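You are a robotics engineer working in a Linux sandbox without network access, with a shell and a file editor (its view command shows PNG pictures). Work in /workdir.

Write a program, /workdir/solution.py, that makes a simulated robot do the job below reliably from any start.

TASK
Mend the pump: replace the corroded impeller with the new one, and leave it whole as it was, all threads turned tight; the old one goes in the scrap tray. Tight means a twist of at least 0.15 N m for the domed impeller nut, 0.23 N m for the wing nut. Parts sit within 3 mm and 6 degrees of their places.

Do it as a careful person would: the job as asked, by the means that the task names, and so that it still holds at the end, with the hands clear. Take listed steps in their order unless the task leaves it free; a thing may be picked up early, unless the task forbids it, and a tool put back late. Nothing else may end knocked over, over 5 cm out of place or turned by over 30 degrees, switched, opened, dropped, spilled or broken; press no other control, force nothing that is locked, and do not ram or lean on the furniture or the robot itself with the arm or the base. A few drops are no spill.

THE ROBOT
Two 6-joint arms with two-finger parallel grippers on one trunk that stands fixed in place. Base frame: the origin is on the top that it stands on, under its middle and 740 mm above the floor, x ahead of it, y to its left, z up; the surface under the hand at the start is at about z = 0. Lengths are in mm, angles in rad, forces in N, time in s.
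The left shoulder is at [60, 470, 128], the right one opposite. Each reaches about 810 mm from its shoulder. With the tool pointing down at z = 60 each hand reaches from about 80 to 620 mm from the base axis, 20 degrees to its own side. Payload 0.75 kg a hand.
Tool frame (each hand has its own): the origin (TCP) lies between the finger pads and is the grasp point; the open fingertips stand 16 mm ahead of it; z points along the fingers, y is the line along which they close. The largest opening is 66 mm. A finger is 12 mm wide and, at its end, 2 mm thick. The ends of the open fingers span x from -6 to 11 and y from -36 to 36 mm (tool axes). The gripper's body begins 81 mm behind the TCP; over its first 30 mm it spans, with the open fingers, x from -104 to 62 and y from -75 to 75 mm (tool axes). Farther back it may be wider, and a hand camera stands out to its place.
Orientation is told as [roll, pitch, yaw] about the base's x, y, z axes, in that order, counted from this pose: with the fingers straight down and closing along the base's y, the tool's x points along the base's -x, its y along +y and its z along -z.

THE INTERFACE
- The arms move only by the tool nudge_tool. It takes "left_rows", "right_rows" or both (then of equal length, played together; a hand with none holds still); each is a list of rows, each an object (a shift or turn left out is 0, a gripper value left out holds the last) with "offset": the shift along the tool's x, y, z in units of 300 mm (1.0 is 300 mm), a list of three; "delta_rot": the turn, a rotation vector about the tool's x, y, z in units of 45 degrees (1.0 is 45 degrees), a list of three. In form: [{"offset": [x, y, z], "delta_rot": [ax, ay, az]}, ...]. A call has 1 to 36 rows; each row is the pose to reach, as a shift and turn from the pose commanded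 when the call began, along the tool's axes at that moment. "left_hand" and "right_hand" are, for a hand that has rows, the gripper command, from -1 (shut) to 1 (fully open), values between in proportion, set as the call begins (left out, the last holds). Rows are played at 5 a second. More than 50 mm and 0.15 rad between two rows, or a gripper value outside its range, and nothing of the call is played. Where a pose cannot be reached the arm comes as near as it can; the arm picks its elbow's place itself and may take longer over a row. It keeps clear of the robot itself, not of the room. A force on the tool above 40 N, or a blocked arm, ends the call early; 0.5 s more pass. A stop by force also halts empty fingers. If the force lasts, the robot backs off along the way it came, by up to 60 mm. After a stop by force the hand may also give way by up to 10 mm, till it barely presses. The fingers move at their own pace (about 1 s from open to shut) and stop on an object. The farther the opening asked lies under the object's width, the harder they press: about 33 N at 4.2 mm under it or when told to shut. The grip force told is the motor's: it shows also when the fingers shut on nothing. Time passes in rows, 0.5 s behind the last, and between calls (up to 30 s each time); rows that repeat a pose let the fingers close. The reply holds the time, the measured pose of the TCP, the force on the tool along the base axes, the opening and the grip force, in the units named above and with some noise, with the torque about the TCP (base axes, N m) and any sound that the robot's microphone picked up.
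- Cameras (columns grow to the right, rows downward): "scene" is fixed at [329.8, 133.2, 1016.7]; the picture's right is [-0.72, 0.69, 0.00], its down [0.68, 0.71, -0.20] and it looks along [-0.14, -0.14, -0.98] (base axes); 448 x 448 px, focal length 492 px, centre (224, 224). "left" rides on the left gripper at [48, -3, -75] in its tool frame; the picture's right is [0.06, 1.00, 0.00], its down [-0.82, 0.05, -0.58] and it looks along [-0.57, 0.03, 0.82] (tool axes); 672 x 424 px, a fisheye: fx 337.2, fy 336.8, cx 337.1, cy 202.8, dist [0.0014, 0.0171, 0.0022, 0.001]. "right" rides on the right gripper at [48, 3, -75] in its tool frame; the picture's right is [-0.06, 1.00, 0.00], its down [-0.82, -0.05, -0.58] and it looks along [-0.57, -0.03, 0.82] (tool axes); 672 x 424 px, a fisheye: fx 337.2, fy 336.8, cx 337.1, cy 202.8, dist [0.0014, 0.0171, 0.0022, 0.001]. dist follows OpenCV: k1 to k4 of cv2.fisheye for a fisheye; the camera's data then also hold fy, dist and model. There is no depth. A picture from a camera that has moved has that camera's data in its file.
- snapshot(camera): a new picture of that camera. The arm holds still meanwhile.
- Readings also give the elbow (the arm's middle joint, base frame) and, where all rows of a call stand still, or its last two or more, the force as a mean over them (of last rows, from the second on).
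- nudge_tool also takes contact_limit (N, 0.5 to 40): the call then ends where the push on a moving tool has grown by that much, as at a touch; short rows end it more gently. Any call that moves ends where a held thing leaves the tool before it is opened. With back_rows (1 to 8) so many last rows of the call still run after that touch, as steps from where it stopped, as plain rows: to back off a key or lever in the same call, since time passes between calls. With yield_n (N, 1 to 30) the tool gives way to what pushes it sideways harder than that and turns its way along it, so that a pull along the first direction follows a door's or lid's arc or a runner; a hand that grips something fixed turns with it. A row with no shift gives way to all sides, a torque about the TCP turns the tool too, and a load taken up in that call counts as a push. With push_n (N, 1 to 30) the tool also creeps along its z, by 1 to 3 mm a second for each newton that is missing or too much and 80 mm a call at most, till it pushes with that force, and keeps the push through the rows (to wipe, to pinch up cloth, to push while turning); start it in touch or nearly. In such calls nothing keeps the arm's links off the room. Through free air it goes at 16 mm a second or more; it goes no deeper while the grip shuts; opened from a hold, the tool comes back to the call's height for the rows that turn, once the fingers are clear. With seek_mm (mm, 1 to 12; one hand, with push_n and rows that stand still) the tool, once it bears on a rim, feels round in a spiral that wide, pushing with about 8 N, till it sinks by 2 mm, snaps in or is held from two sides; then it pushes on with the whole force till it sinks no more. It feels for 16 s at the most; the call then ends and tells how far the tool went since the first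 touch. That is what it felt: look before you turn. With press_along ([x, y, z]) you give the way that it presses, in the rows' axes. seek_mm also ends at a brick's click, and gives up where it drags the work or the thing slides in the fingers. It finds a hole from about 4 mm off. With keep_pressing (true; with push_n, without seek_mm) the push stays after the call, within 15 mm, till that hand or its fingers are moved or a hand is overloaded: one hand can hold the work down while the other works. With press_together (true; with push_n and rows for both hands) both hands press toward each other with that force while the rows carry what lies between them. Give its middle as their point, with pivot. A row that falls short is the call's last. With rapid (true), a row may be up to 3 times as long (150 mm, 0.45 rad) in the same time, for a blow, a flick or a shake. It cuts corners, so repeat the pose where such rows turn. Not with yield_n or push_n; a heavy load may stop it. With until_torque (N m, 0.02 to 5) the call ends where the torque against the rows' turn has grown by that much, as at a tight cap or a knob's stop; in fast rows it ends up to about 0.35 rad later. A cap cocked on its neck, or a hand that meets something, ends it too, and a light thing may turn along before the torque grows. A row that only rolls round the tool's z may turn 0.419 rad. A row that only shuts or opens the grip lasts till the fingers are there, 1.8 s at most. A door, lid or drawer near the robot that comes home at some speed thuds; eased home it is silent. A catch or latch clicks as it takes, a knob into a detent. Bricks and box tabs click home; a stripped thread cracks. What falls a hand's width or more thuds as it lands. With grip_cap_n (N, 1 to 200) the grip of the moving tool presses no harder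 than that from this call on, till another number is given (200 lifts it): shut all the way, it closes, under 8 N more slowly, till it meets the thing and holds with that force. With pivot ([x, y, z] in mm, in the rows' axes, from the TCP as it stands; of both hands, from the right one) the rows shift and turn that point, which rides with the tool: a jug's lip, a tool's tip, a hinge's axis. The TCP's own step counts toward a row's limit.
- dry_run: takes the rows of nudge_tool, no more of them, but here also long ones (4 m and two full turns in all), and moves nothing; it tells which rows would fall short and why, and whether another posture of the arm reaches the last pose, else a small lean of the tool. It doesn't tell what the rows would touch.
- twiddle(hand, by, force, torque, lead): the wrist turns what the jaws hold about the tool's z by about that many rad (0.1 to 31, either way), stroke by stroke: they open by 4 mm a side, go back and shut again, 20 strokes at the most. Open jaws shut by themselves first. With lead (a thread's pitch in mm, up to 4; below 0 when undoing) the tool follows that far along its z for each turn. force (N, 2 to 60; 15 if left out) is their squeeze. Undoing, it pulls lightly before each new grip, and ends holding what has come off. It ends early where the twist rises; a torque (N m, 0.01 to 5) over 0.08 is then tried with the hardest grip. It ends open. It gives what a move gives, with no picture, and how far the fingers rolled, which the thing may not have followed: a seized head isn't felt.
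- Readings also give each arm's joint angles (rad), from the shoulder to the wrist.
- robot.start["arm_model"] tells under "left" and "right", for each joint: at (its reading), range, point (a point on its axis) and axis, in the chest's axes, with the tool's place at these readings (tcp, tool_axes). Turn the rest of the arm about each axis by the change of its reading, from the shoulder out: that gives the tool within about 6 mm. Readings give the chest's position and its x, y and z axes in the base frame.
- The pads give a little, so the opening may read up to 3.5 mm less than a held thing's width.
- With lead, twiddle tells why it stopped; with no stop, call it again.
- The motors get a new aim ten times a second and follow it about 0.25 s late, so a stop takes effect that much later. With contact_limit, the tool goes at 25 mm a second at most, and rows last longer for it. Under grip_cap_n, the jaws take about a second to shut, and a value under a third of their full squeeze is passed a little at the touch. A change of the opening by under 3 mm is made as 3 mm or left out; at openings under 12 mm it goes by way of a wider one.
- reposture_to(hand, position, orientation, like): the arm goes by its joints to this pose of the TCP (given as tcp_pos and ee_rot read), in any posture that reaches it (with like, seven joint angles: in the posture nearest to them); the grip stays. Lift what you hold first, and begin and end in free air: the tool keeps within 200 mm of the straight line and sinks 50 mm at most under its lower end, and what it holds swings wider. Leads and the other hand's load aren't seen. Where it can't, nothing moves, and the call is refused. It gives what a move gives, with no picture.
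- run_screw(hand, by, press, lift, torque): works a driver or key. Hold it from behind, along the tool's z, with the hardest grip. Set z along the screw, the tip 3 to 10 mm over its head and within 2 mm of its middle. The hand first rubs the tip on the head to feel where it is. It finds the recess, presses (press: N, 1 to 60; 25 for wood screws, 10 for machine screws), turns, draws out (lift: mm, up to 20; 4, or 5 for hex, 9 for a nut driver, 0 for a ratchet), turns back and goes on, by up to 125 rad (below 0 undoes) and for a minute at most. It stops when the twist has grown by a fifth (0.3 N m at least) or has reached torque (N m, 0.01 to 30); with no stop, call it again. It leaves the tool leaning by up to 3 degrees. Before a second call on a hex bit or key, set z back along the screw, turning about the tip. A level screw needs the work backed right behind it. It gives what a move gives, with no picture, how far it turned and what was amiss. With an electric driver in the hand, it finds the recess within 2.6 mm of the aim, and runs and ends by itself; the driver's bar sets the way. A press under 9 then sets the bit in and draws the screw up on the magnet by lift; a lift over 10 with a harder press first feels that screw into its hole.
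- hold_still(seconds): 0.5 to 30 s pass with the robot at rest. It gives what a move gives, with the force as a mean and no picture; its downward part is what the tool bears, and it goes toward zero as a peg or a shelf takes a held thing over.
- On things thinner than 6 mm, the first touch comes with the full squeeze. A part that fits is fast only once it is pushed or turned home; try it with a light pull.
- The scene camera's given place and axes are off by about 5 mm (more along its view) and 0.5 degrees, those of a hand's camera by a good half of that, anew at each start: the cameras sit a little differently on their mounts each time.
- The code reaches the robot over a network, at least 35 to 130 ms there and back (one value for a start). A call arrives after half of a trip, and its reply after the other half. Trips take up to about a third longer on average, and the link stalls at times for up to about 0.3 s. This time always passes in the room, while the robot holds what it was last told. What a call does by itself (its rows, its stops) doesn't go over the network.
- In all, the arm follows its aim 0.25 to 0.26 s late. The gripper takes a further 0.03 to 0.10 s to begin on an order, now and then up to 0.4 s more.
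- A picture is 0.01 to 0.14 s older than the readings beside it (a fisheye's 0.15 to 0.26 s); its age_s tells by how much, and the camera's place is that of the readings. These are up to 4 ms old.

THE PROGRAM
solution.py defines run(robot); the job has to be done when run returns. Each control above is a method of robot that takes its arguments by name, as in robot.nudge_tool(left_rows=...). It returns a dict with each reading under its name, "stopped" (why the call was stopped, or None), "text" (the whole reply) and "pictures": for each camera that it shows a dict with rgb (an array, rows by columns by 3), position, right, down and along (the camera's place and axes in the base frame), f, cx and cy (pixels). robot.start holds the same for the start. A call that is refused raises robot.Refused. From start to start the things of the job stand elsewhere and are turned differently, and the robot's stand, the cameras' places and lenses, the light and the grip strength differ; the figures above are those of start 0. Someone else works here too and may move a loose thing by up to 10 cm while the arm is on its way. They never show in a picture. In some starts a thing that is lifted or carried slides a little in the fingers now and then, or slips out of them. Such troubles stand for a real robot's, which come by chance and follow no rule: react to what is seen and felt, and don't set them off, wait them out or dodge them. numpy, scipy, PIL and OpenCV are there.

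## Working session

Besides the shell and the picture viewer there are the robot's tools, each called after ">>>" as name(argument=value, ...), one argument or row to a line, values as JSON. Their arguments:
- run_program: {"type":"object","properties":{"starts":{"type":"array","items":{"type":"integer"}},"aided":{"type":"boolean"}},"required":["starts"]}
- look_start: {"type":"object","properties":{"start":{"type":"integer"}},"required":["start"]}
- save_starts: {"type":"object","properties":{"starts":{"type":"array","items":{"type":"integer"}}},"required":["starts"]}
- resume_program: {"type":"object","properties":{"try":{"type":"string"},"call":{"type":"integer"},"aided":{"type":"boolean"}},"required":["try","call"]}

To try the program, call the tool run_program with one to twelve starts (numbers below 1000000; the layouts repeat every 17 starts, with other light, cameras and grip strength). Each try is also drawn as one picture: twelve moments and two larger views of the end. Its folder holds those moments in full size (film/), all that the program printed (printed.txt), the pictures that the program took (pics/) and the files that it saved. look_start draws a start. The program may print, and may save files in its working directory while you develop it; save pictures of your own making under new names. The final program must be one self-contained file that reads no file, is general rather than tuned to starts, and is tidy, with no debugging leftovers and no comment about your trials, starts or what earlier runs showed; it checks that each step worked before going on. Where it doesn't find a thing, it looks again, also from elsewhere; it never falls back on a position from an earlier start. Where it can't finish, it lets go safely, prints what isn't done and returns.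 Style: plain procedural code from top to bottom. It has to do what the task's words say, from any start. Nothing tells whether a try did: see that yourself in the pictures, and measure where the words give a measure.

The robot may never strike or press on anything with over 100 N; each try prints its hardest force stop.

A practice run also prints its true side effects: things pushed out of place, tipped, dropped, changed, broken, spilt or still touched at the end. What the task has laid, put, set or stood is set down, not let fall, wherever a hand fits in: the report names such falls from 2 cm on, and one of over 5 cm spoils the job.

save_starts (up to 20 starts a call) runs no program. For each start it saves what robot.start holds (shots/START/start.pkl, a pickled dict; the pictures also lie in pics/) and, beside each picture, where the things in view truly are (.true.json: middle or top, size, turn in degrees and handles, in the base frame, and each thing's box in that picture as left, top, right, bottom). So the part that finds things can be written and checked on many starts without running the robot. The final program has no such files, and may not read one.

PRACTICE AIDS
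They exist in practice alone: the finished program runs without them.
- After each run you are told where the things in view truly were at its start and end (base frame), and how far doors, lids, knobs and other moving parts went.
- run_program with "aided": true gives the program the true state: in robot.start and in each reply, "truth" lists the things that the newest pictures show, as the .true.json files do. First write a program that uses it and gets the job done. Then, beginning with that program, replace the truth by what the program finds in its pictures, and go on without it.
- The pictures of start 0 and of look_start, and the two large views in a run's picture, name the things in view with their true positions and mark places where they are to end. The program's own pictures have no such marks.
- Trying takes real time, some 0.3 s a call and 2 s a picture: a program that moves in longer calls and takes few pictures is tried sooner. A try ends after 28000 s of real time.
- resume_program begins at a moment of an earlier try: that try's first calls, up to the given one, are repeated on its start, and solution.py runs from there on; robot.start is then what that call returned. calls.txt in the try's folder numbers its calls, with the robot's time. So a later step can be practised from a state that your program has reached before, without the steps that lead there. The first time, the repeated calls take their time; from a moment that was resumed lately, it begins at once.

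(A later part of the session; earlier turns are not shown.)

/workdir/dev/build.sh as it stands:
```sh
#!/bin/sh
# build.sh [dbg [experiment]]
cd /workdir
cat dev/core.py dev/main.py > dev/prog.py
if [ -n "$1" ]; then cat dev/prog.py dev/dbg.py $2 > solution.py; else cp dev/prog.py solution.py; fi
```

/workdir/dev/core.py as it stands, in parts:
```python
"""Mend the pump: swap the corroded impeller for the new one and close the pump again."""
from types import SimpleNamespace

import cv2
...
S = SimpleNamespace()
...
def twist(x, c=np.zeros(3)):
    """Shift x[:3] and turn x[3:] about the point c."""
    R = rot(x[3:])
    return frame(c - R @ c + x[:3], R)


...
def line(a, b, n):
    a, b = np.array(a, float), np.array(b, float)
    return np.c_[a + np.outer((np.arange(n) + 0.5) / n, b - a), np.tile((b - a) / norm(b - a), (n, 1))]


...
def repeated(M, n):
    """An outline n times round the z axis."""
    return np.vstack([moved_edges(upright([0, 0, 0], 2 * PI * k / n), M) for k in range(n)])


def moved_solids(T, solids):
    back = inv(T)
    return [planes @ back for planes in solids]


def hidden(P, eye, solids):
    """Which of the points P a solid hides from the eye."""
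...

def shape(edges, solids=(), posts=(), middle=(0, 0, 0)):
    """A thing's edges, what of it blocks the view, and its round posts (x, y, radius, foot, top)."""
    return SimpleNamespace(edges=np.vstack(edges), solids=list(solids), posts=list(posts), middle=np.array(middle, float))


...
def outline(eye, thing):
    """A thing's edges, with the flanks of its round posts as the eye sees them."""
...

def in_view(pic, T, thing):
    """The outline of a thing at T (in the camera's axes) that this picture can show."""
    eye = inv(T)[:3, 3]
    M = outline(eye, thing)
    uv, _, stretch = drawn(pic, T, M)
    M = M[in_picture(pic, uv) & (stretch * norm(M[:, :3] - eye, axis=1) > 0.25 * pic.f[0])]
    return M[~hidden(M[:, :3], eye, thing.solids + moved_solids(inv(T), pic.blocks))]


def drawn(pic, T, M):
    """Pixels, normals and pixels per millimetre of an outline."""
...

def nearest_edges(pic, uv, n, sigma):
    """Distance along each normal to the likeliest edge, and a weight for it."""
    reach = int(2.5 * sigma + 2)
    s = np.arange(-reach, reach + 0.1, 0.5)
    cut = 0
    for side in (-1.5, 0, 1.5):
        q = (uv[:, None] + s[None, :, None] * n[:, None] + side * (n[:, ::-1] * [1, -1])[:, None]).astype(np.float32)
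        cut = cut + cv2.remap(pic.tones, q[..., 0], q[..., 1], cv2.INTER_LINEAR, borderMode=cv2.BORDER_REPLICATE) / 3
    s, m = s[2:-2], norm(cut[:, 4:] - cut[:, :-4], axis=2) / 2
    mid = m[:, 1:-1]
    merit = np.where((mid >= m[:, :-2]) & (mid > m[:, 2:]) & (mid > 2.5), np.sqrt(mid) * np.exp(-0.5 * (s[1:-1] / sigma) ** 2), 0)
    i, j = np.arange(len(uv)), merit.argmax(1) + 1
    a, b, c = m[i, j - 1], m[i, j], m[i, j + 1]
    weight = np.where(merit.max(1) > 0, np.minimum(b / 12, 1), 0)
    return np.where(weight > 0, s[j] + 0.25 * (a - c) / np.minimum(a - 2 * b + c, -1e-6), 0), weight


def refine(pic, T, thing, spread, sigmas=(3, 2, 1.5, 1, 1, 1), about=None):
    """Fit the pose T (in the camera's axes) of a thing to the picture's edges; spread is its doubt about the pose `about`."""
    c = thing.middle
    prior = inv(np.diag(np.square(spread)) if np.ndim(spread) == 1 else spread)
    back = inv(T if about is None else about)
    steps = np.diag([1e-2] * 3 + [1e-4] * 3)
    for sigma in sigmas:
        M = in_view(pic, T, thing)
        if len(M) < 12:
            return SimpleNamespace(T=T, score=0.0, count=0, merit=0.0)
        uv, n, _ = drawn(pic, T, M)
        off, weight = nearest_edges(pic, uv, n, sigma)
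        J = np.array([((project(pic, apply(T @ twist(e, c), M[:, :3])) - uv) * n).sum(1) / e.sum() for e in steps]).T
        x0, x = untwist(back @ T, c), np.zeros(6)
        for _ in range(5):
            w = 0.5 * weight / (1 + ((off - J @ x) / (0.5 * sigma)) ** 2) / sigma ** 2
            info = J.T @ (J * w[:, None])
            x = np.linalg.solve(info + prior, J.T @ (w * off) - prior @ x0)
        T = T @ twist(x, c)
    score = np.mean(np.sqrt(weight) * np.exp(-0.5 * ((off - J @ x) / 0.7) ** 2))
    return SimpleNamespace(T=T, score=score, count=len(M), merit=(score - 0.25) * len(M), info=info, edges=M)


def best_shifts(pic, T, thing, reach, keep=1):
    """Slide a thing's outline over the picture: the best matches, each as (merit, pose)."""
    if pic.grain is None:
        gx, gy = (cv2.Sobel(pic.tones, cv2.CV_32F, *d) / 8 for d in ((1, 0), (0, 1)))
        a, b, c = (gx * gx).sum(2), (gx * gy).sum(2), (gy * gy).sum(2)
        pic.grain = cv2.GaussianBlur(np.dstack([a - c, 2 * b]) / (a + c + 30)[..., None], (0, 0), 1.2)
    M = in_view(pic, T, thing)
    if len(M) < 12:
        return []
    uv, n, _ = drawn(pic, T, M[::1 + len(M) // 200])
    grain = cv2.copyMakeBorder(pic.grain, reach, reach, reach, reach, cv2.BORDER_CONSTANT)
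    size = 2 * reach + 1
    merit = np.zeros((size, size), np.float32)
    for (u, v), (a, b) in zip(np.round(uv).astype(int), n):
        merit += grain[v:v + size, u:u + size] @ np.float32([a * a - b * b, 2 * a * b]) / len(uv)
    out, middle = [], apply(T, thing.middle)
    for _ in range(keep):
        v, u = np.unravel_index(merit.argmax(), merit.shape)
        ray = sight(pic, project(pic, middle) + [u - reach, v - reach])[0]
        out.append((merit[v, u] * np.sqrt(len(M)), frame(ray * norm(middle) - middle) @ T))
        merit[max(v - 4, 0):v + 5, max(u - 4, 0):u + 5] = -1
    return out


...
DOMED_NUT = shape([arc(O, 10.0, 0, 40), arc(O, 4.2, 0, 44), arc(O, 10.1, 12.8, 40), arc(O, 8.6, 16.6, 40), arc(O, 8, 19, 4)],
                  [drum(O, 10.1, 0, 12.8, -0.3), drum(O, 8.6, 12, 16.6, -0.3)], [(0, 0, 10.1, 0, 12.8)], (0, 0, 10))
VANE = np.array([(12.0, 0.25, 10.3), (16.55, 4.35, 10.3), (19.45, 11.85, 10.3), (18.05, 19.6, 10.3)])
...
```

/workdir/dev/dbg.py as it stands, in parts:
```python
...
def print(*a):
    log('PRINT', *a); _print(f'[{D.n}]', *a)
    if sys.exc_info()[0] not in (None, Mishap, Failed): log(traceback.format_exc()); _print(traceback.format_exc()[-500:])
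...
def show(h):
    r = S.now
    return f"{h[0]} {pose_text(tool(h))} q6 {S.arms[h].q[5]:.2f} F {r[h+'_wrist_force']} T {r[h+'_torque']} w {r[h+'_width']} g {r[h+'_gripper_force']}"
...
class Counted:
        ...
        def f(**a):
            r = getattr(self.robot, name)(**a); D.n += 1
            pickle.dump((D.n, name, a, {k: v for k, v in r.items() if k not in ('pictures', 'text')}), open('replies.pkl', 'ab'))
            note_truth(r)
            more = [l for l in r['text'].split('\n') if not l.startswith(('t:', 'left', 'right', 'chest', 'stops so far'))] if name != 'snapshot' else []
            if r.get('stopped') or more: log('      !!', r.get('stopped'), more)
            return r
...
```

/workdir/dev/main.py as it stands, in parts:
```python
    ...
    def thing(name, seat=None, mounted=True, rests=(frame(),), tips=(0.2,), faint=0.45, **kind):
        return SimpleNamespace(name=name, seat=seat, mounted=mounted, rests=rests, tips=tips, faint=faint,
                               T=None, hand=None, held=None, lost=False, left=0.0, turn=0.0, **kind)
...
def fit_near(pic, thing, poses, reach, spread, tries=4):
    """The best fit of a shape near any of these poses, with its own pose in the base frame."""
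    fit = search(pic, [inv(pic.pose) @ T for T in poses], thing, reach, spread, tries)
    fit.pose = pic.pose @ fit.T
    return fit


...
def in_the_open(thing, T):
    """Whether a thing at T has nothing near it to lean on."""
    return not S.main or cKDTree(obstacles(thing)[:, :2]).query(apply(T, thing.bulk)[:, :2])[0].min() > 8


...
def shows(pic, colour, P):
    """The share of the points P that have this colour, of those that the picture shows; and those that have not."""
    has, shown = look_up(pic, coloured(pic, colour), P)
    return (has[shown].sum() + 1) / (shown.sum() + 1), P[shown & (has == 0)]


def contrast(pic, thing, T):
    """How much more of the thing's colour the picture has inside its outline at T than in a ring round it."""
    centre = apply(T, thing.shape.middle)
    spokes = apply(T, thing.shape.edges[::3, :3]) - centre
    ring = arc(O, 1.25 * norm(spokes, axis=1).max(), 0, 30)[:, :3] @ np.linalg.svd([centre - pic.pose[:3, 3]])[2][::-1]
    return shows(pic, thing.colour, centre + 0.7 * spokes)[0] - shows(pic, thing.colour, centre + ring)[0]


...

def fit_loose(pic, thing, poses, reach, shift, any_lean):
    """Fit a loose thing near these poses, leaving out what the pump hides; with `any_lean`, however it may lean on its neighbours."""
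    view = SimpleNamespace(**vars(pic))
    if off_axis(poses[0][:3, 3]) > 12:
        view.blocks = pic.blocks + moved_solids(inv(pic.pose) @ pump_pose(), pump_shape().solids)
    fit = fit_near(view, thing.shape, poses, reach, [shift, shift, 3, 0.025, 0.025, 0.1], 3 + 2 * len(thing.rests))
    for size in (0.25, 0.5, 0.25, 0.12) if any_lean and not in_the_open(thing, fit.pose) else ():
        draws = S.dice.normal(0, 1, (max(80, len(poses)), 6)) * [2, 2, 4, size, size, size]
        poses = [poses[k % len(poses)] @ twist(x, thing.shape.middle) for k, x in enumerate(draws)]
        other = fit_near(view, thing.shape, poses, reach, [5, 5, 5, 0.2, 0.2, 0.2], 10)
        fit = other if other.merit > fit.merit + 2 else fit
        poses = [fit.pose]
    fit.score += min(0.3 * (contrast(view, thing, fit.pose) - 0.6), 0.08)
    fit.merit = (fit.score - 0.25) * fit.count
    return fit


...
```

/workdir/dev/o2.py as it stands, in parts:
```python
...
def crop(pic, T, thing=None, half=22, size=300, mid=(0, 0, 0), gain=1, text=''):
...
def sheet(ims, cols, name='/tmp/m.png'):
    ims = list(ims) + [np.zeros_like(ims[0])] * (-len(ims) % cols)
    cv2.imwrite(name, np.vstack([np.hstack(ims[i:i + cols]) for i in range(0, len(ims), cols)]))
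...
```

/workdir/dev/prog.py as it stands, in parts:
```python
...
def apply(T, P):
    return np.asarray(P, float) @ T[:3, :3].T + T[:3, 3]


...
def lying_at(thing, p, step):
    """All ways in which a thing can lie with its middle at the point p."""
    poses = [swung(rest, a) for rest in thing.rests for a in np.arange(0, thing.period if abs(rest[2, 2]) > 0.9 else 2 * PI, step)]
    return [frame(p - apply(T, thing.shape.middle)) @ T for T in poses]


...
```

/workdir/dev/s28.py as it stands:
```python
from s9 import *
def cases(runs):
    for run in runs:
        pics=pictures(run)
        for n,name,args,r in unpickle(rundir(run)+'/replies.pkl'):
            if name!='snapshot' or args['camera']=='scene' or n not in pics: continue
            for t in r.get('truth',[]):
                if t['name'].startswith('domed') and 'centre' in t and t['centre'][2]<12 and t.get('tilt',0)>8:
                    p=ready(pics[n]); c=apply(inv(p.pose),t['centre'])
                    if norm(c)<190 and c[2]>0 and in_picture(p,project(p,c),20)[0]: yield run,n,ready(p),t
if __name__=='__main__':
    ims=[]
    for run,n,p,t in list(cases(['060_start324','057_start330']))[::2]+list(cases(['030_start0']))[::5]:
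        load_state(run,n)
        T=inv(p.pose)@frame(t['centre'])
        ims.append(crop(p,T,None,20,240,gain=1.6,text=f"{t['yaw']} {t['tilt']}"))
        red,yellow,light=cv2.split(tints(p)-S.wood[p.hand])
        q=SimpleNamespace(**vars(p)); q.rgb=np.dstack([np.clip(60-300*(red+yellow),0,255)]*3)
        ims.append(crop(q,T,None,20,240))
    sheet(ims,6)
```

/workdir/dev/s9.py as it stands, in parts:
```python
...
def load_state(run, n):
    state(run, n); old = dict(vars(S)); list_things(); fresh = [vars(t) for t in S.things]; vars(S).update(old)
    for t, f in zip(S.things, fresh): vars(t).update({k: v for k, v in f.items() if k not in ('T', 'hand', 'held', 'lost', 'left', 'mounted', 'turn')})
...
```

View /tmp/m.png

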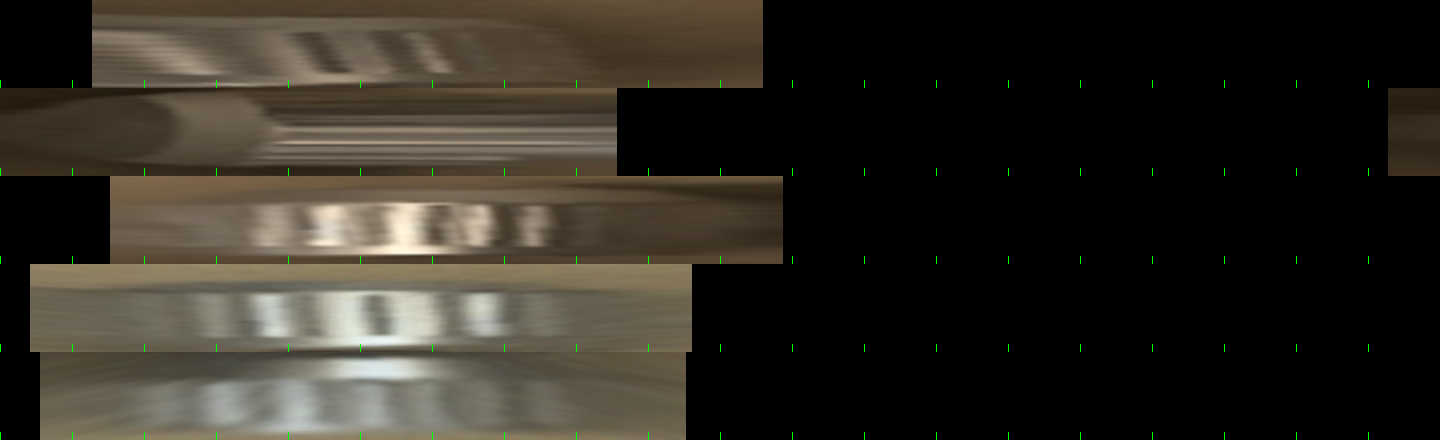

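```bash
cd /workdir/dev; cp core.py core_060.py; cp main.py main_060.py; cat > ed.py <<'E'
def edit(path, pairs):
    s=open(path).read()
    for a,b in pairs:
        assert s.count(a)==1,(a,s.count(a))
        s=s.replace(a,b)
    open(path,'w').write(s)
E
python - <<'E'
from ed import edit
edit('core.py',[('''def shape(edges, solids=(), posts=(), middle=(0, 0, 0)):
    """A thing's edges, what of it blocks the view, and its round posts (x, y, radius, foot, top)."""
    return SimpleNamespace(edges=np.vstack(edges), solids=list(solids), posts=list(posts), middle=np.array(middle, float))''',
'''def shape(edges, solids=(), posts=(), middle=(0, 0, 0), flutes=np.zeros((0, 6))):
    """A thing's edges, what of it blocks the view, its round posts (x, y, radius, foot, top), and flutes of which only the direction shows."""
    return SimpleNamespace(edges=np.vstack(edges), solids=list(solids), posts=list(posts), middle=np.array(middle, float), flutes=flutes)'''),
('''def in_view(pic, T, thing):
    """The outline of a thing at T (in the camera's axes) that this picture can show."""
    eye = inv(T)[:3, 3]
    M = outline(eye, thing)
''','''def facing_flutes(eye, thing):
    P = thing.flutes[:, :3]
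    return thing.flutes[((eye - P) * P)[:, :2].sum(1) > 0.7 * norm(eye - P, axis=1) * norm(P[:, :2], axis=1)]


def in_view(pic, T, thing, lines=outline):
    """The lines of a thing at T (in the camera's axes) that this picture can show."""
    eye = inv(T)[:3, 3]
    M = lines(eye, thing)
    if not len(M):
        return M
'''),
('''def nearest_edges(''','''def grain(pic):
    """The direction of the picture's edges at each pixel, as a vector at twice their angle."""
    if pic.grain is None:
        gx, gy = (cv2.Sobel(pic.tones, cv2.CV_32F, *d) / 8 for d in ((1, 0), (0, 1)))
        a, b, c = (gx * gx).sum(2), (gx * gy).sum(2), (gy * gy).sum(2)
        pic.grain = cv2.GaussianBlur(np.dstack([a - c, 2 * b]) / (a + c + 30)[..., None], (0, 0), 1.2)
    return pic.grain


def strokes(pic, T, M):
    """The pixels of some lines, each with the grain that it should have."""
    uv, n, _ = drawn(pic, T, M)
    return zip(np.round(uv).astype(int), np.float32([n[:, 0] ** 2 - n[:, 1] ** 2, 2 * n[:, 0] * n[:, 1]]).T)


def nearest_edges('''),
('''    score = np.mean(np.sqrt(weight) * np.exp(-0.5 * ((off - J @ x) / 0.7) ** 2))
    return SimpleNamespace(T=T, score=score, count=len(M), merit=(score - 0.25) * len(M), info=info, edges=M)''',
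'''    matches = np.r_[np.sqrt(weight) * np.exp(-0.5 * ((off - J @ x) / 0.7) ** 2),
                    [grain(pic)[v, u] @ way for (u, v), way in strokes(pic, T, in_view(pic, T, thing, facing_flutes))]]
    return SimpleNamespace(T=T, score=matches.mean(), count=len(matches), merit=(matches - 0.25).sum(), info=info, edges=M)'''),
('''    if pic.grain is None:
        gx, gy = (cv2.Sobel(pic.tones, cv2.CV_32F, *d) / 8 for d in ((1, 0), (0, 1)))
        a, b, c = (gx * gx).sum(2), (gx * gy).sum(2), (gy * gy).sum(2)
        pic.grain = cv2.GaussianBlur(np.dstack([a - c, 2 * b]) / (a + c + 30)[..., None], (0, 0), 1.2)
    M = in_view(pic, T, thing)
    if len(M) < 12:
        return []
    uv, n, _ = drawn(pic, T, M[::1 + len(M) // 200])
    grain = cv2.copyMakeBorder(pic.grain, reach, reach, reach, reach, cv2.BORDER_CONSTANT)
    size = 2 * reach + 1
    merit = np.zeros((size, size), np.float32)
    for (u, v), (a, b) in zip(np.round(uv).astype(int), n):
        merit += grain[v:v + size, u:u + size] @ np.float32([a * a - b * b, 2 * a * b]) / len(uv)
''','''    M = np.vstack([in_view(pic, T, thing), in_view(pic, T, thing, facing_flutes)])
    if len(M) < 12:
        return []
    some, size = M[::1 + len(M) // 200], 2 * reach + 1
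    padded = cv2.copyMakeBorder(grain(pic), reach, reach, reach, reach, cv2.BORDER_CONSTANT)
    merit = sum(padded[v:v + size, u:u + size] @ way for (u, v), way in strokes(pic, T, some)) / len(some)
'''),
('''[(0, 0, 10.1, 0, 12.8)], (0, 0, 10))''','''[(0, 0, 10.1, 0, 12.8)], (0, 0, 10),
                  repeated(line((10.1, 0, 1.5), (10.1, 0, 12.5), 6), 36))''')])
E
./build.sh dbg; python s29.py | cut -c1-110 | grep -v " ok "
```

```text
060_start324 269 True 90 BAD el 112 az -3 e6 [-1.8  0.6 -0.8] 2.5s
057_start330 360 True 90 BAD el 104 az 105 e0 [ 8.7 -3.1  3. ] 2.5s
030_start0 389 True 180 BAD el 0 az -23 e0 [-3.8 -2.   1.1] 0.6s
030_start0 411 False 180 BAD el 0 az 0 e0 [ 2. -2.  0.] 0.6s
030_start0 414 False 180 BAD el 0 az 0 e0 [ 2. -2.  0.] 0.5s
030_start0 437 False 90 BAD el 0 az 0 e35 [ 2. -2.  0.] 0.5s
030_start0 522 False 180 BAD el 0 az 0 e0 [ 2. -2.  0.] 0.4s
030_start0 524 False 180 BAD el 0 az 0 e0 [ 2. -2.  0.] 0.4s
030_start0 541 False 180 BAD el 0 az 0 e0 [ 2. -2.  0.] 0.4s
030_start0 546 False 180 BAD el 0 az 0 e0 [ 2. -2.  0.] 0.4s
030_start0 553 False 180 BAD el 0 az 0 e0 [ 2. -2.  0.] 0.4s
029_start0 419 False 90 BAD el 0 az 0 e36 [ 2. -2.  0.] 0.4s
029_start0 474 False 90 BAD el 0 az 0 e60 [ 2. -2.  0.] 0.2s
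good 51 seen 54 of 64
```

```bash
cd /workdir/dev; python - <<'E'
from ed import edit
edit('core.py',[('''    matches = np.r_[np.sqrt(weight) * np.exp(-0.5 * ((off - J @ x) / 0.7) ** 2),
                    [grain(pic)[v, u] @ way for (u, v), way in strokes(pic, T, in_view(pic, T, thing, facing_flutes))]]
    return SimpleNamespace(T=T, score=matches.mean(), count=len(matches), merit=(matches - 0.25).sum(), info=info, edges=M)''',
'''    score = np.mean(np.sqrt(weight) * np.exp(-0.5 * ((off - J @ x) / 0.7) ** 2))
    score += 0.6 * sum(grain(pic)[v, u] @ way for (u, v), way in strokes(pic, T, in_view(pic, T, thing, facing_flutes))) / len(M)
    return SimpleNamespace(T=T, score=score, count=len(M), merit=(score - 0.25) * len(M), info=info, edges=M)''')])
E
./build.sh dbg; python s29.py | cut -c1-110 | grep -v " ok "
```

```text
060_start324 269 True 90 BAD el 112 az -3 e6 [-1.8  0.6 -0.8] 3.2s
057_start330 360 True 90 BAD el 105 az 100 e5 [ 5.5 -3.9  2.8] 3.6s
057_start330 404 True 90 BAD el 180 az -150 e0 [ 5.7  0.5 10.2] 0.6s
030_start0 389 True 180 BAD el 0 az -23 e0 [-3.8 -2.   1.1] 0.7s
030_start0 411 True 180 BAD el 90 az -8 e0 [-3.   0.5 -0.2] 0.6s
030_start0 414 False 180 BAD el 0 az 0 e0 [ 2. -2.  0.] 0.6s
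030_start0 437 False 90 BAD el 0 az 0 e35 [ 2. -2.  0.] 0.6s
030_start0 546 True 180 BAD el 90 az -7 e0 [-3.8 -2.9 -1.8] 0.7s
030_start0 553 False 180 BAD el 0 az 0 e0 [ 2. -2.  0.] 0.6s
029_start0 419 False 90 BAD el 0 az 0 e36 [ 2. -2.  0.] 0.5s
029_start0 435 False 90 BAD el 0 az 0 e60 [ 2. -2.  0.] 0.7s
029_start0 474 False 90 BAD el 0 az 0 e60 [ 2. -2.  0.] 0.4s
good 52 seen 58 of 64
```

View /tmp/m.png

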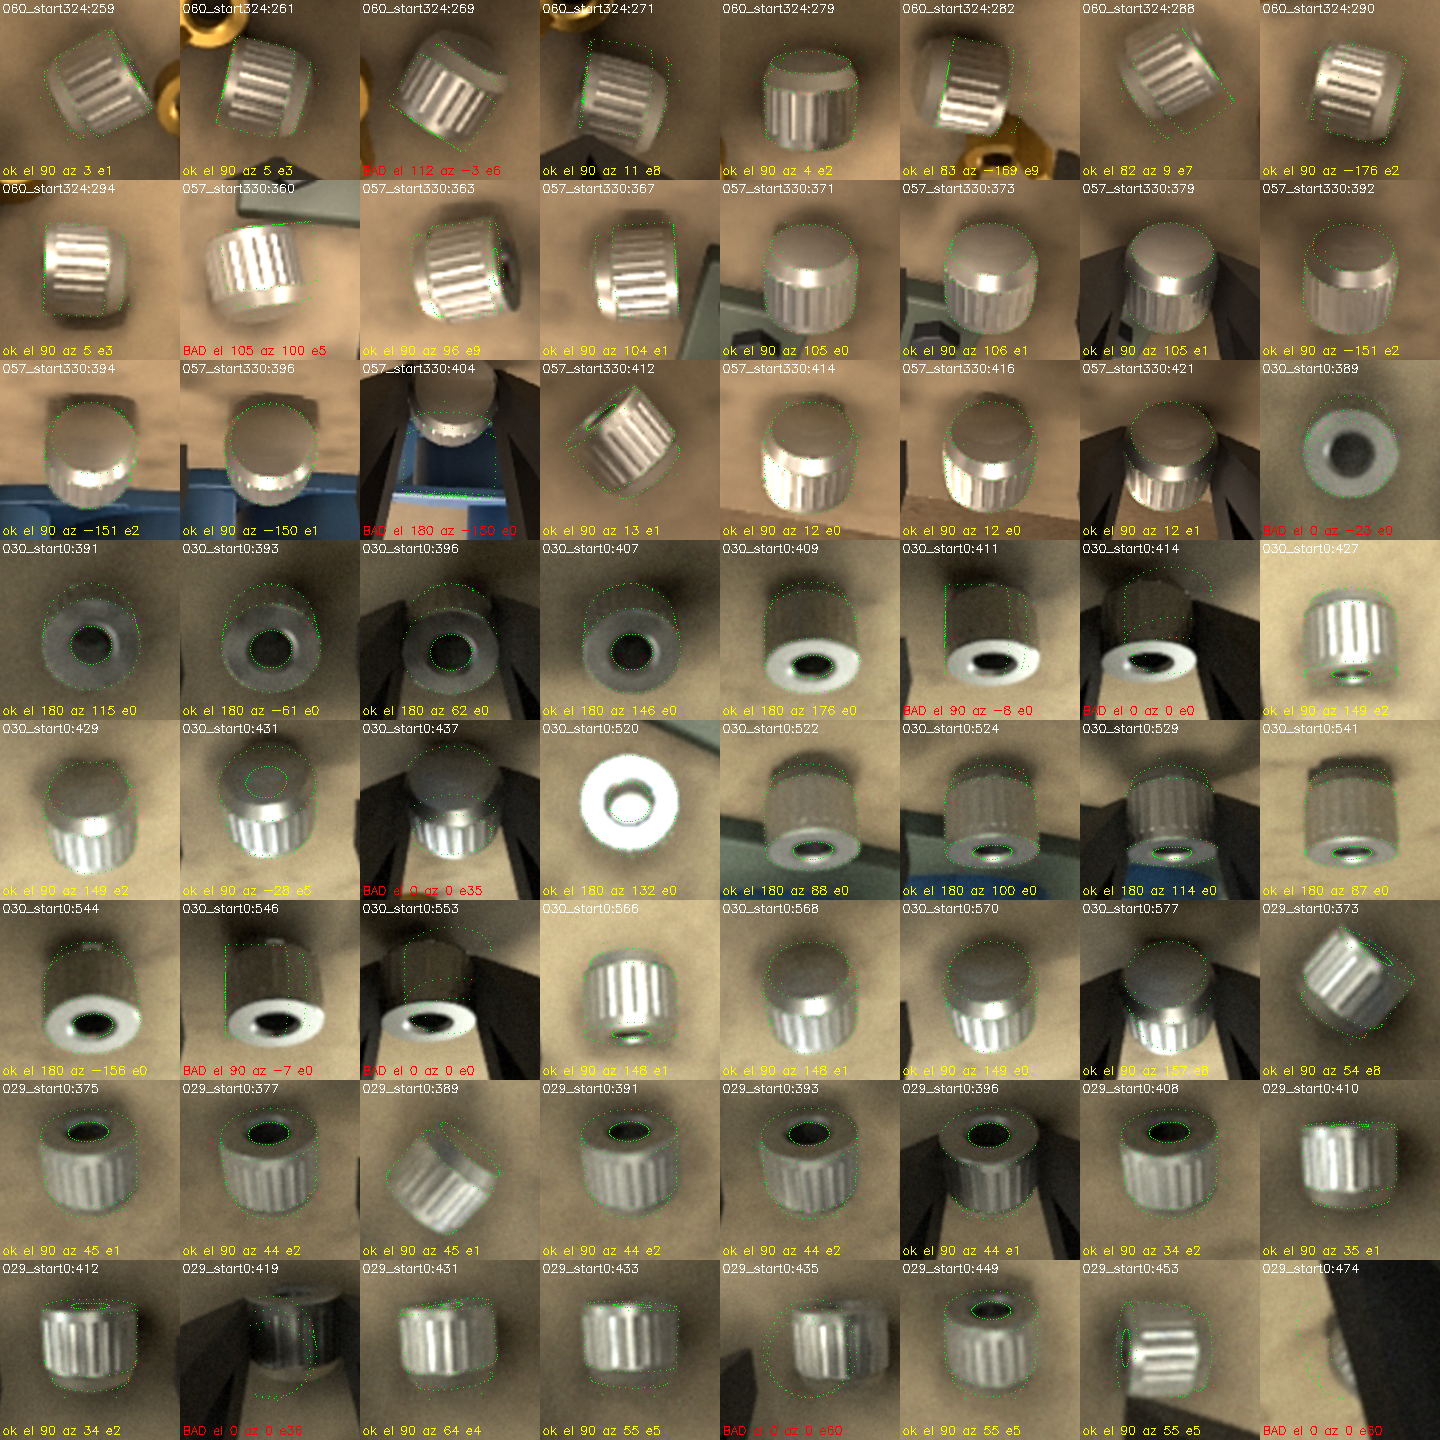

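```bash
cd /workdir/dev; python - <<'E'
from ed import edit
edit('core.py',[('from types import SimpleNamespace\n','from itertools import groupby\nfrom types import SimpleNamespace\n')])
edit('main.py',[('''    fit = fit_near(view, thing.shape, poses, reach, [shift, shift, 3, 0.025, 0.025, 0.1], 3 + 2 * len(thing.rests))
    for size in (0.25, 0.5, 0.25, 0.12) if any_lean and not in_the_open(thing, fit.pose) else ():
        draws = S.dice.normal(0, 1, (max(80, len(poses)), 6)) * [2, 2, 4, size, size, size]
        poses = [poses[k % len(poses)] @ twist(x, thing.shape.middle) for k, x in enumerate(draws)]
        other = fit_near(view, thing.shape, poses, reach, [5, 5, 5, 0.2, 0.2, 0.2], 10)
        fit = other if other.merit > fit.merit + 2 else fit
        poses = [fit.pose]
    fit.score += min(0.3 * (contrast(view, thing, fit.pose) - 0.6), 0.08)
    fit.merit = (fit.score - 0.25) * fit.count
    return fit
''','''    fits = [fit_coloured(view, thing, list(same_rest), reach, [shift, shift, 3, 0.025, 0.025, 0.1], 5)
            for _, same_rest in groupby(poses, lambda T: T[2, :3].round(2).tolist())]
    flat = fit = max(fits, key=lambda f: f.merit)
    for size in (0.25, 0.5, 0.25, 0.12) if any_lean and not in_the_open(thing, fit.pose) else ():
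        draws = S.dice.normal(0, 1, (max(80, len(poses)), 6)) * [2, 2, 4, size, size, size]
        poses = [poses[k % len(poses)] @ twist(x, thing.shape.middle) for k, x in enumerate(draws)]
        fit = max(fit, fit_coloured(view, thing, poses, reach, [5, 5, 5, 0.2, 0.2, 0.2], 10), key=lambda f: f.merit)
        poses = [fit.pose]
    return fit if fit.merit > 1.2 * flat.merit + 2 else flat
'''),
('''def fit_loose(''','''def fit_coloured(pic, thing, poses, reach, spread, tries):
    """The best fit of a thing near these poses, scored by its colour too."""
    fit = fit_near(pic, thing.shape, poses, reach, spread, tries)
    fit.score += min(0.3 * (contrast(pic, thing, fit.pose) - 0.6), 0.08)
    fit.merit = (fit.score - 0.25) * fit.count
    return fit


def fit_loose(''')])
E
./build.sh dbg; python s29.py | cut -c1-110 > /tmp/a.txt; grep -v " ok " /tmp/a.txt; head -13 /tmp/a.txt
python - <<'E'
from ed import edit
edit('core.py',[('''    return M[~hidden(M[:, :3], eye, thing.solids + moved_solids(inv(T), pic.blocks))]
''','''    return M[~hidden(M[:, :3], eye, thing.solids + moved_solids(inv(T), pic.blocks))]
''')])
E
```

```text
060_start324 269 True 90 BAD el 111 az -3 e6 [-1.7  0.6 -0.6] 3.6s
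057_start330 360 True 90 BAD el 104 az 104 e1 [ 8.8 -3.1  3. ] 3.2s
057_start330 404 True 90 BAD el 180 az -150 e0 [ 5.7  0.5 10.2] 0.6s
030_start0 389 True 180 BAD el 0 az -23 e0 [-3.8 -2.   1.1] 0.6s
030_start0 411 True 180 BAD el 90 az -8 e0 [-3.   0.5 -0.2] 0.7s
030_start0 414 False 180 BAD el 0 az 0 e0 [ 2. -2.  0.] 0.7s
030_start0 437 False 90 BAD el 0 az 0 e35 [ 2. -2.  0.] 0.7s
030_start0 546 True 180 BAD el 90 az -7 e0 [-3.8 -2.9 -1.8] 0.7s
030_start0 553 False 180 BAD el 0 az 0 e0 [ 2. -2.  0.] 0.7s
030_start0 577 False 90 BAD el 0 az 0 e31 [ 2. -2.  0.] 0.7s
029_start0 419 False 90 BAD el 0 az 0 e36 [ 2. -2.  0.] 0.6s
029_start0 474 False 90 BAD el 0 az 0 e60 [ 2. -2.  0.] 0.4s
good 52 seen 58 of 64
060_start324 259 True 90 ok el 90 az 3 e1 [ 2.   2.4 -1.3] 3.6s
060_start324 261 True 90 ok el 90 az 4 e2 [1.2 2.4 2.8] 3.6s
060_start324 269 True 90 BAD el 111 az -3 e6 [-1.7  0.6 -0.6] 3.6s
060_start324 271 True 90 ok el 90 az 13 e10 [ 1.9  5.2 -1.1] 3.2s
060_start324 279 True 90 ok el 90 az 3 e1 [2.  1.7 0.8] 3.6s
060_start324 282 True 90 ok el 90 az -169 e9 [-7.8  1.1  0.1] 3.4s
060_start324 288 True 90 ok el 90 az 3 e1 [ 2.   2.1 -0.8] 3.5s
060_start324 290 True 90 ok el 90 az -176 e2 [-1.7  1.7  2. ] 3.4s
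060_start324 294 True 90 ok el 90 az 4 e2 [0.7 1.3 2.3] 3.5s
057_start330 360 True 90 BAD el 104 az 104 e1 [ 8.8 -3.1  3. ] 3.2s
057_start330 363 True 90 ok el 90 az 96 e9 [ 2.1  2.4 -8.1] 3.6s
057_start330 367 True 90 ok el 90 az 105 e0 [ 7.2 -1.6 -2. ] 3.6s
057_start330 371 True 90 ok el 90 az 106 e1 [ 7.8 -0.9  0.2] 3.5s
```

```bash
cd /workdir/dev; cat > s31.py <<'E'
from s28 import *
want=set(map(int,sys.argv[2:])); ims=[]
for run,n,p,t in cases([sys.argv[1]]):
    if n not in want: continue
    load_state(run,n); d=S.dome; d.hand=None; d.mounted=False; d.lost=False
    poses=lying_at(d,np.array(t['centre'])+[2,-2,0],0.18)
    for k,g in groupby(poses, lambda T: T[2, :3].round(2).tolist()):
        f=fit_near(p,d.shape,list(g),40,[4,4,3,.025,.025,.1],5)
        print(n,k,'score %.2f n %d contrast %.2f'%(f.score,f.count,contrast(p,d,f.pose)),apply(f.pose,[0,0,10])-t['centre'])
        ims.append(crop(p,f.T,d.shape,20,240,mid=(0,0,10),gain=1.4))
sheet(ims,6)
E
python s31.py 030_start0 389 411 414 437 546 577
```

```text
389 [0.0, 0.0, 1.0] score 0.53 n 120 contrast 0.76 [-3.77 -2.02  1.12]
389 [0.0, 1.0, 0.0] score 0.42 n 123 contrast 0.84 [-3.75 -3.58 -1.65]
389 [0.0, 0.0, -1.0] score 0.49 n 121 contrast 0.56 [-3.73 -1.27 -3.95]
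411 [0.0, 0.0, 1.0] score 0.37 n 107 contrast 0.51 [-3.02 -0.05  4.46]
411 [0.0, 1.0, 0.0] score 0.59 n 123 contrast 0.21 [-3.04  0.49 -0.2 ]
411 [0.0, 0.0, -1.0] score 0.48 n 144 contrast 0.27 [-2.84  1.32 -1.13]
414 [0.0, 0.0, 1.0] score 0.28 n 74 contrast 0.31 [-2.99 -4.56  1.58]
414 [0.0, 1.0, 0.0] score 0.26 n 63 contrast 0.34 [-3.5  -4.97  9.37]
414 [0.0, 0.0, -1.0] score 0.42 n 111 contrast 0.25 [-2.84  0.66 -0.93]
437 [0.0, 0.0, 1.0] score 0.25 n 81 contrast 0.17 [ 8.18 -1.24 11.17]
437 [0.0, 1.0, 0.0] score 0.30 n 82 contrast 0.37 [ 6.09 -7.06  7.53]
437 [0.0, 0.0, -1.0] score 0.23 n 119 contrast 0.33 [ 9.95 -2.44  7.3 ]
546 [0.0, 0.0, 1.0] score 0.39 n 108 contrast 0.47 [-3.1   0.14  5.17]
546 [0.0, 1.0, 0.0] score 0.57 n 123 contrast 0.20 [-3.77 -2.89 -1.79]
546 [0.0, 0.0, -1.0] score 0.52 n 144 contrast 0.26 [-3.05  1.64 -0.47]
577 [0.0, 0.0, 1.0] score 0.26 n 70 contrast 0.70 [ 0.74 -6.21  1.99]
577 [0.0, 1.0, 0.0] score 0.36 n 102 contrast 0.66 [ 3.63 -1.86 -0.1 ]
577 [0.0, 0.0, -1.0] score 0.20 n 124 contrast 0.37 [ 7.08 -2.5   7.89]
```

View /tmp/m.png

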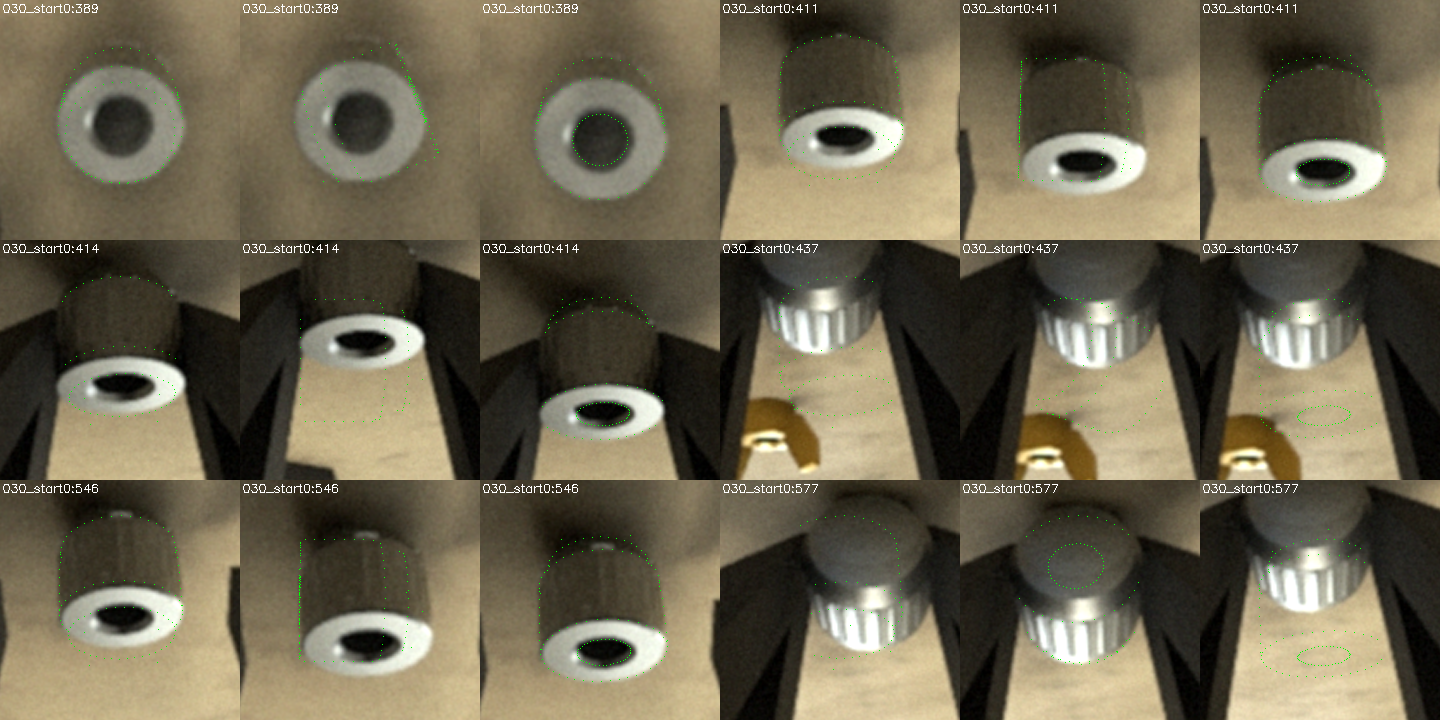

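```bash
cd /workdir/dev; python - <<'E'
from ed import edit
edit('core.py',[('''    score = np.mean(np.sqrt(weight) * np.exp(-0.5 * ((off - J @ x) / 0.7) ** 2))
    score += 0.6 * sum(grain(pic)[v, u] @ way for (u, v), way in strokes(pic, T, in_view(pic, T, thing, facing_flutes))) / len(M)
    return SimpleNamespace(T=T, score=score, count=len(M), merit=(score - 0.25) * len(M), info=info, edges=M)''',
'''    distinct = np.unique(np.round(uv * norm(apply(T, c)) / pic.f[0]), axis=0, return_index=True)[1]
    match = (np.sqrt(weight) * np.exp(-0.5 * ((off - J @ x) / 0.7) ** 2))[distinct].sum()
    match += 0.6 * sum(grain(pic)[v, u] @ way for (u, v), way in strokes(pic, T, in_view(pic, T, thing, facing_flutes)))
    return SimpleNamespace(T=T, score=match / len(distinct), count=len(M), merit=match - 0.25 * len(distinct), info=info, edges=M)''')])
edit('main.py',[('''    fit.score += min(0.3 * (contrast(pic, thing, fit.pose) - 0.6), 0.08)
    fit.merit = (fit.score - 0.25) * fit.count
''','''    bonus = min(0.3 * (contrast(pic, thing, fit.pose) - 0.6), 0.08)
    fit.score, fit.merit = fit.score + bonus, fit.merit + bonus * fit.count
''')])
E
sed -i 's/if norm(c)<190 and c\[2\]>0/if p.width>25 and norm(c)<190 and c[2]>0/' s28.py
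./build.sh dbg; python s29.py | cut -c1-110 > /tmp/a.txt; grep -v " ok " /tmp/a.txt; head -13 /tmp/a.txt
```

```text
030_start0 389 True 180 BAD el 0 az -30 e0 [-3.8 -2.   1.2] 0.5s
029_start0 474 False 90 BAD el 0 az 0 e60 [ 2. -2.  0.] 0.2s
good 49 seen 50 of 51
060_start324 259 True 90 ok el 90 az 3 e1 [ 2.   2.4 -1.3] 2.2s
060_start324 269 True 90 ok el 90 az 4 e1 [2.4 1.5 1.6] 2.1s
060_start324 279 True 90 ok el 90 az 3 e1 [2.  1.7 0.8] 2.1s
060_start324 282 True 90 ok el 90 az 3 e1 [1.1 0.9 0.7] 2.1s
060_start324 288 True 90 ok el 90 az 3 e1 [ 2.   2.1 -0.8] 2.1s
060_start324 290 True 90 ok el 90 az 4 e2 [ 1.5  1.8 -0.1] 2.0s
060_start324 294 True 90 ok el 90 az 4 e2 [0.7 1.3 2.3] 2.0s
057_start330 360 True 90 ok el 90 az 106 e1 [ 8.2 -1.2  2. ] 2.1s
057_start330 363 True 90 ok el 90 az 105 e0 [ 6.9 -1.1 -1.3] 2.1s
057_start330 367 True 90 ok el 90 az 105 e0 [ 7.2 -1.6 -2. ] 2.0s
057_start330 371 True 90 ok el 90 az 106 e1 [ 7.8 -0.9  0.2] 2.0s
057_start330 373 True 90 ok el 90 az 106 e1 [ 7.9 -0.7  0.2] 2.0s
057_start330 392 True 90 ok el 90 az -151 e2 [ 4.3 -0.5 -0.3] 0.4s
```

```bash
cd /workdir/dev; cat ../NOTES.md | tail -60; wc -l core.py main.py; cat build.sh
```

```text
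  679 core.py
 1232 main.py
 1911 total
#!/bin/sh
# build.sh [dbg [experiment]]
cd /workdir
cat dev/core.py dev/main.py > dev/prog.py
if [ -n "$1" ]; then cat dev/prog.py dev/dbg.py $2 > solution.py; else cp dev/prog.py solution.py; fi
```

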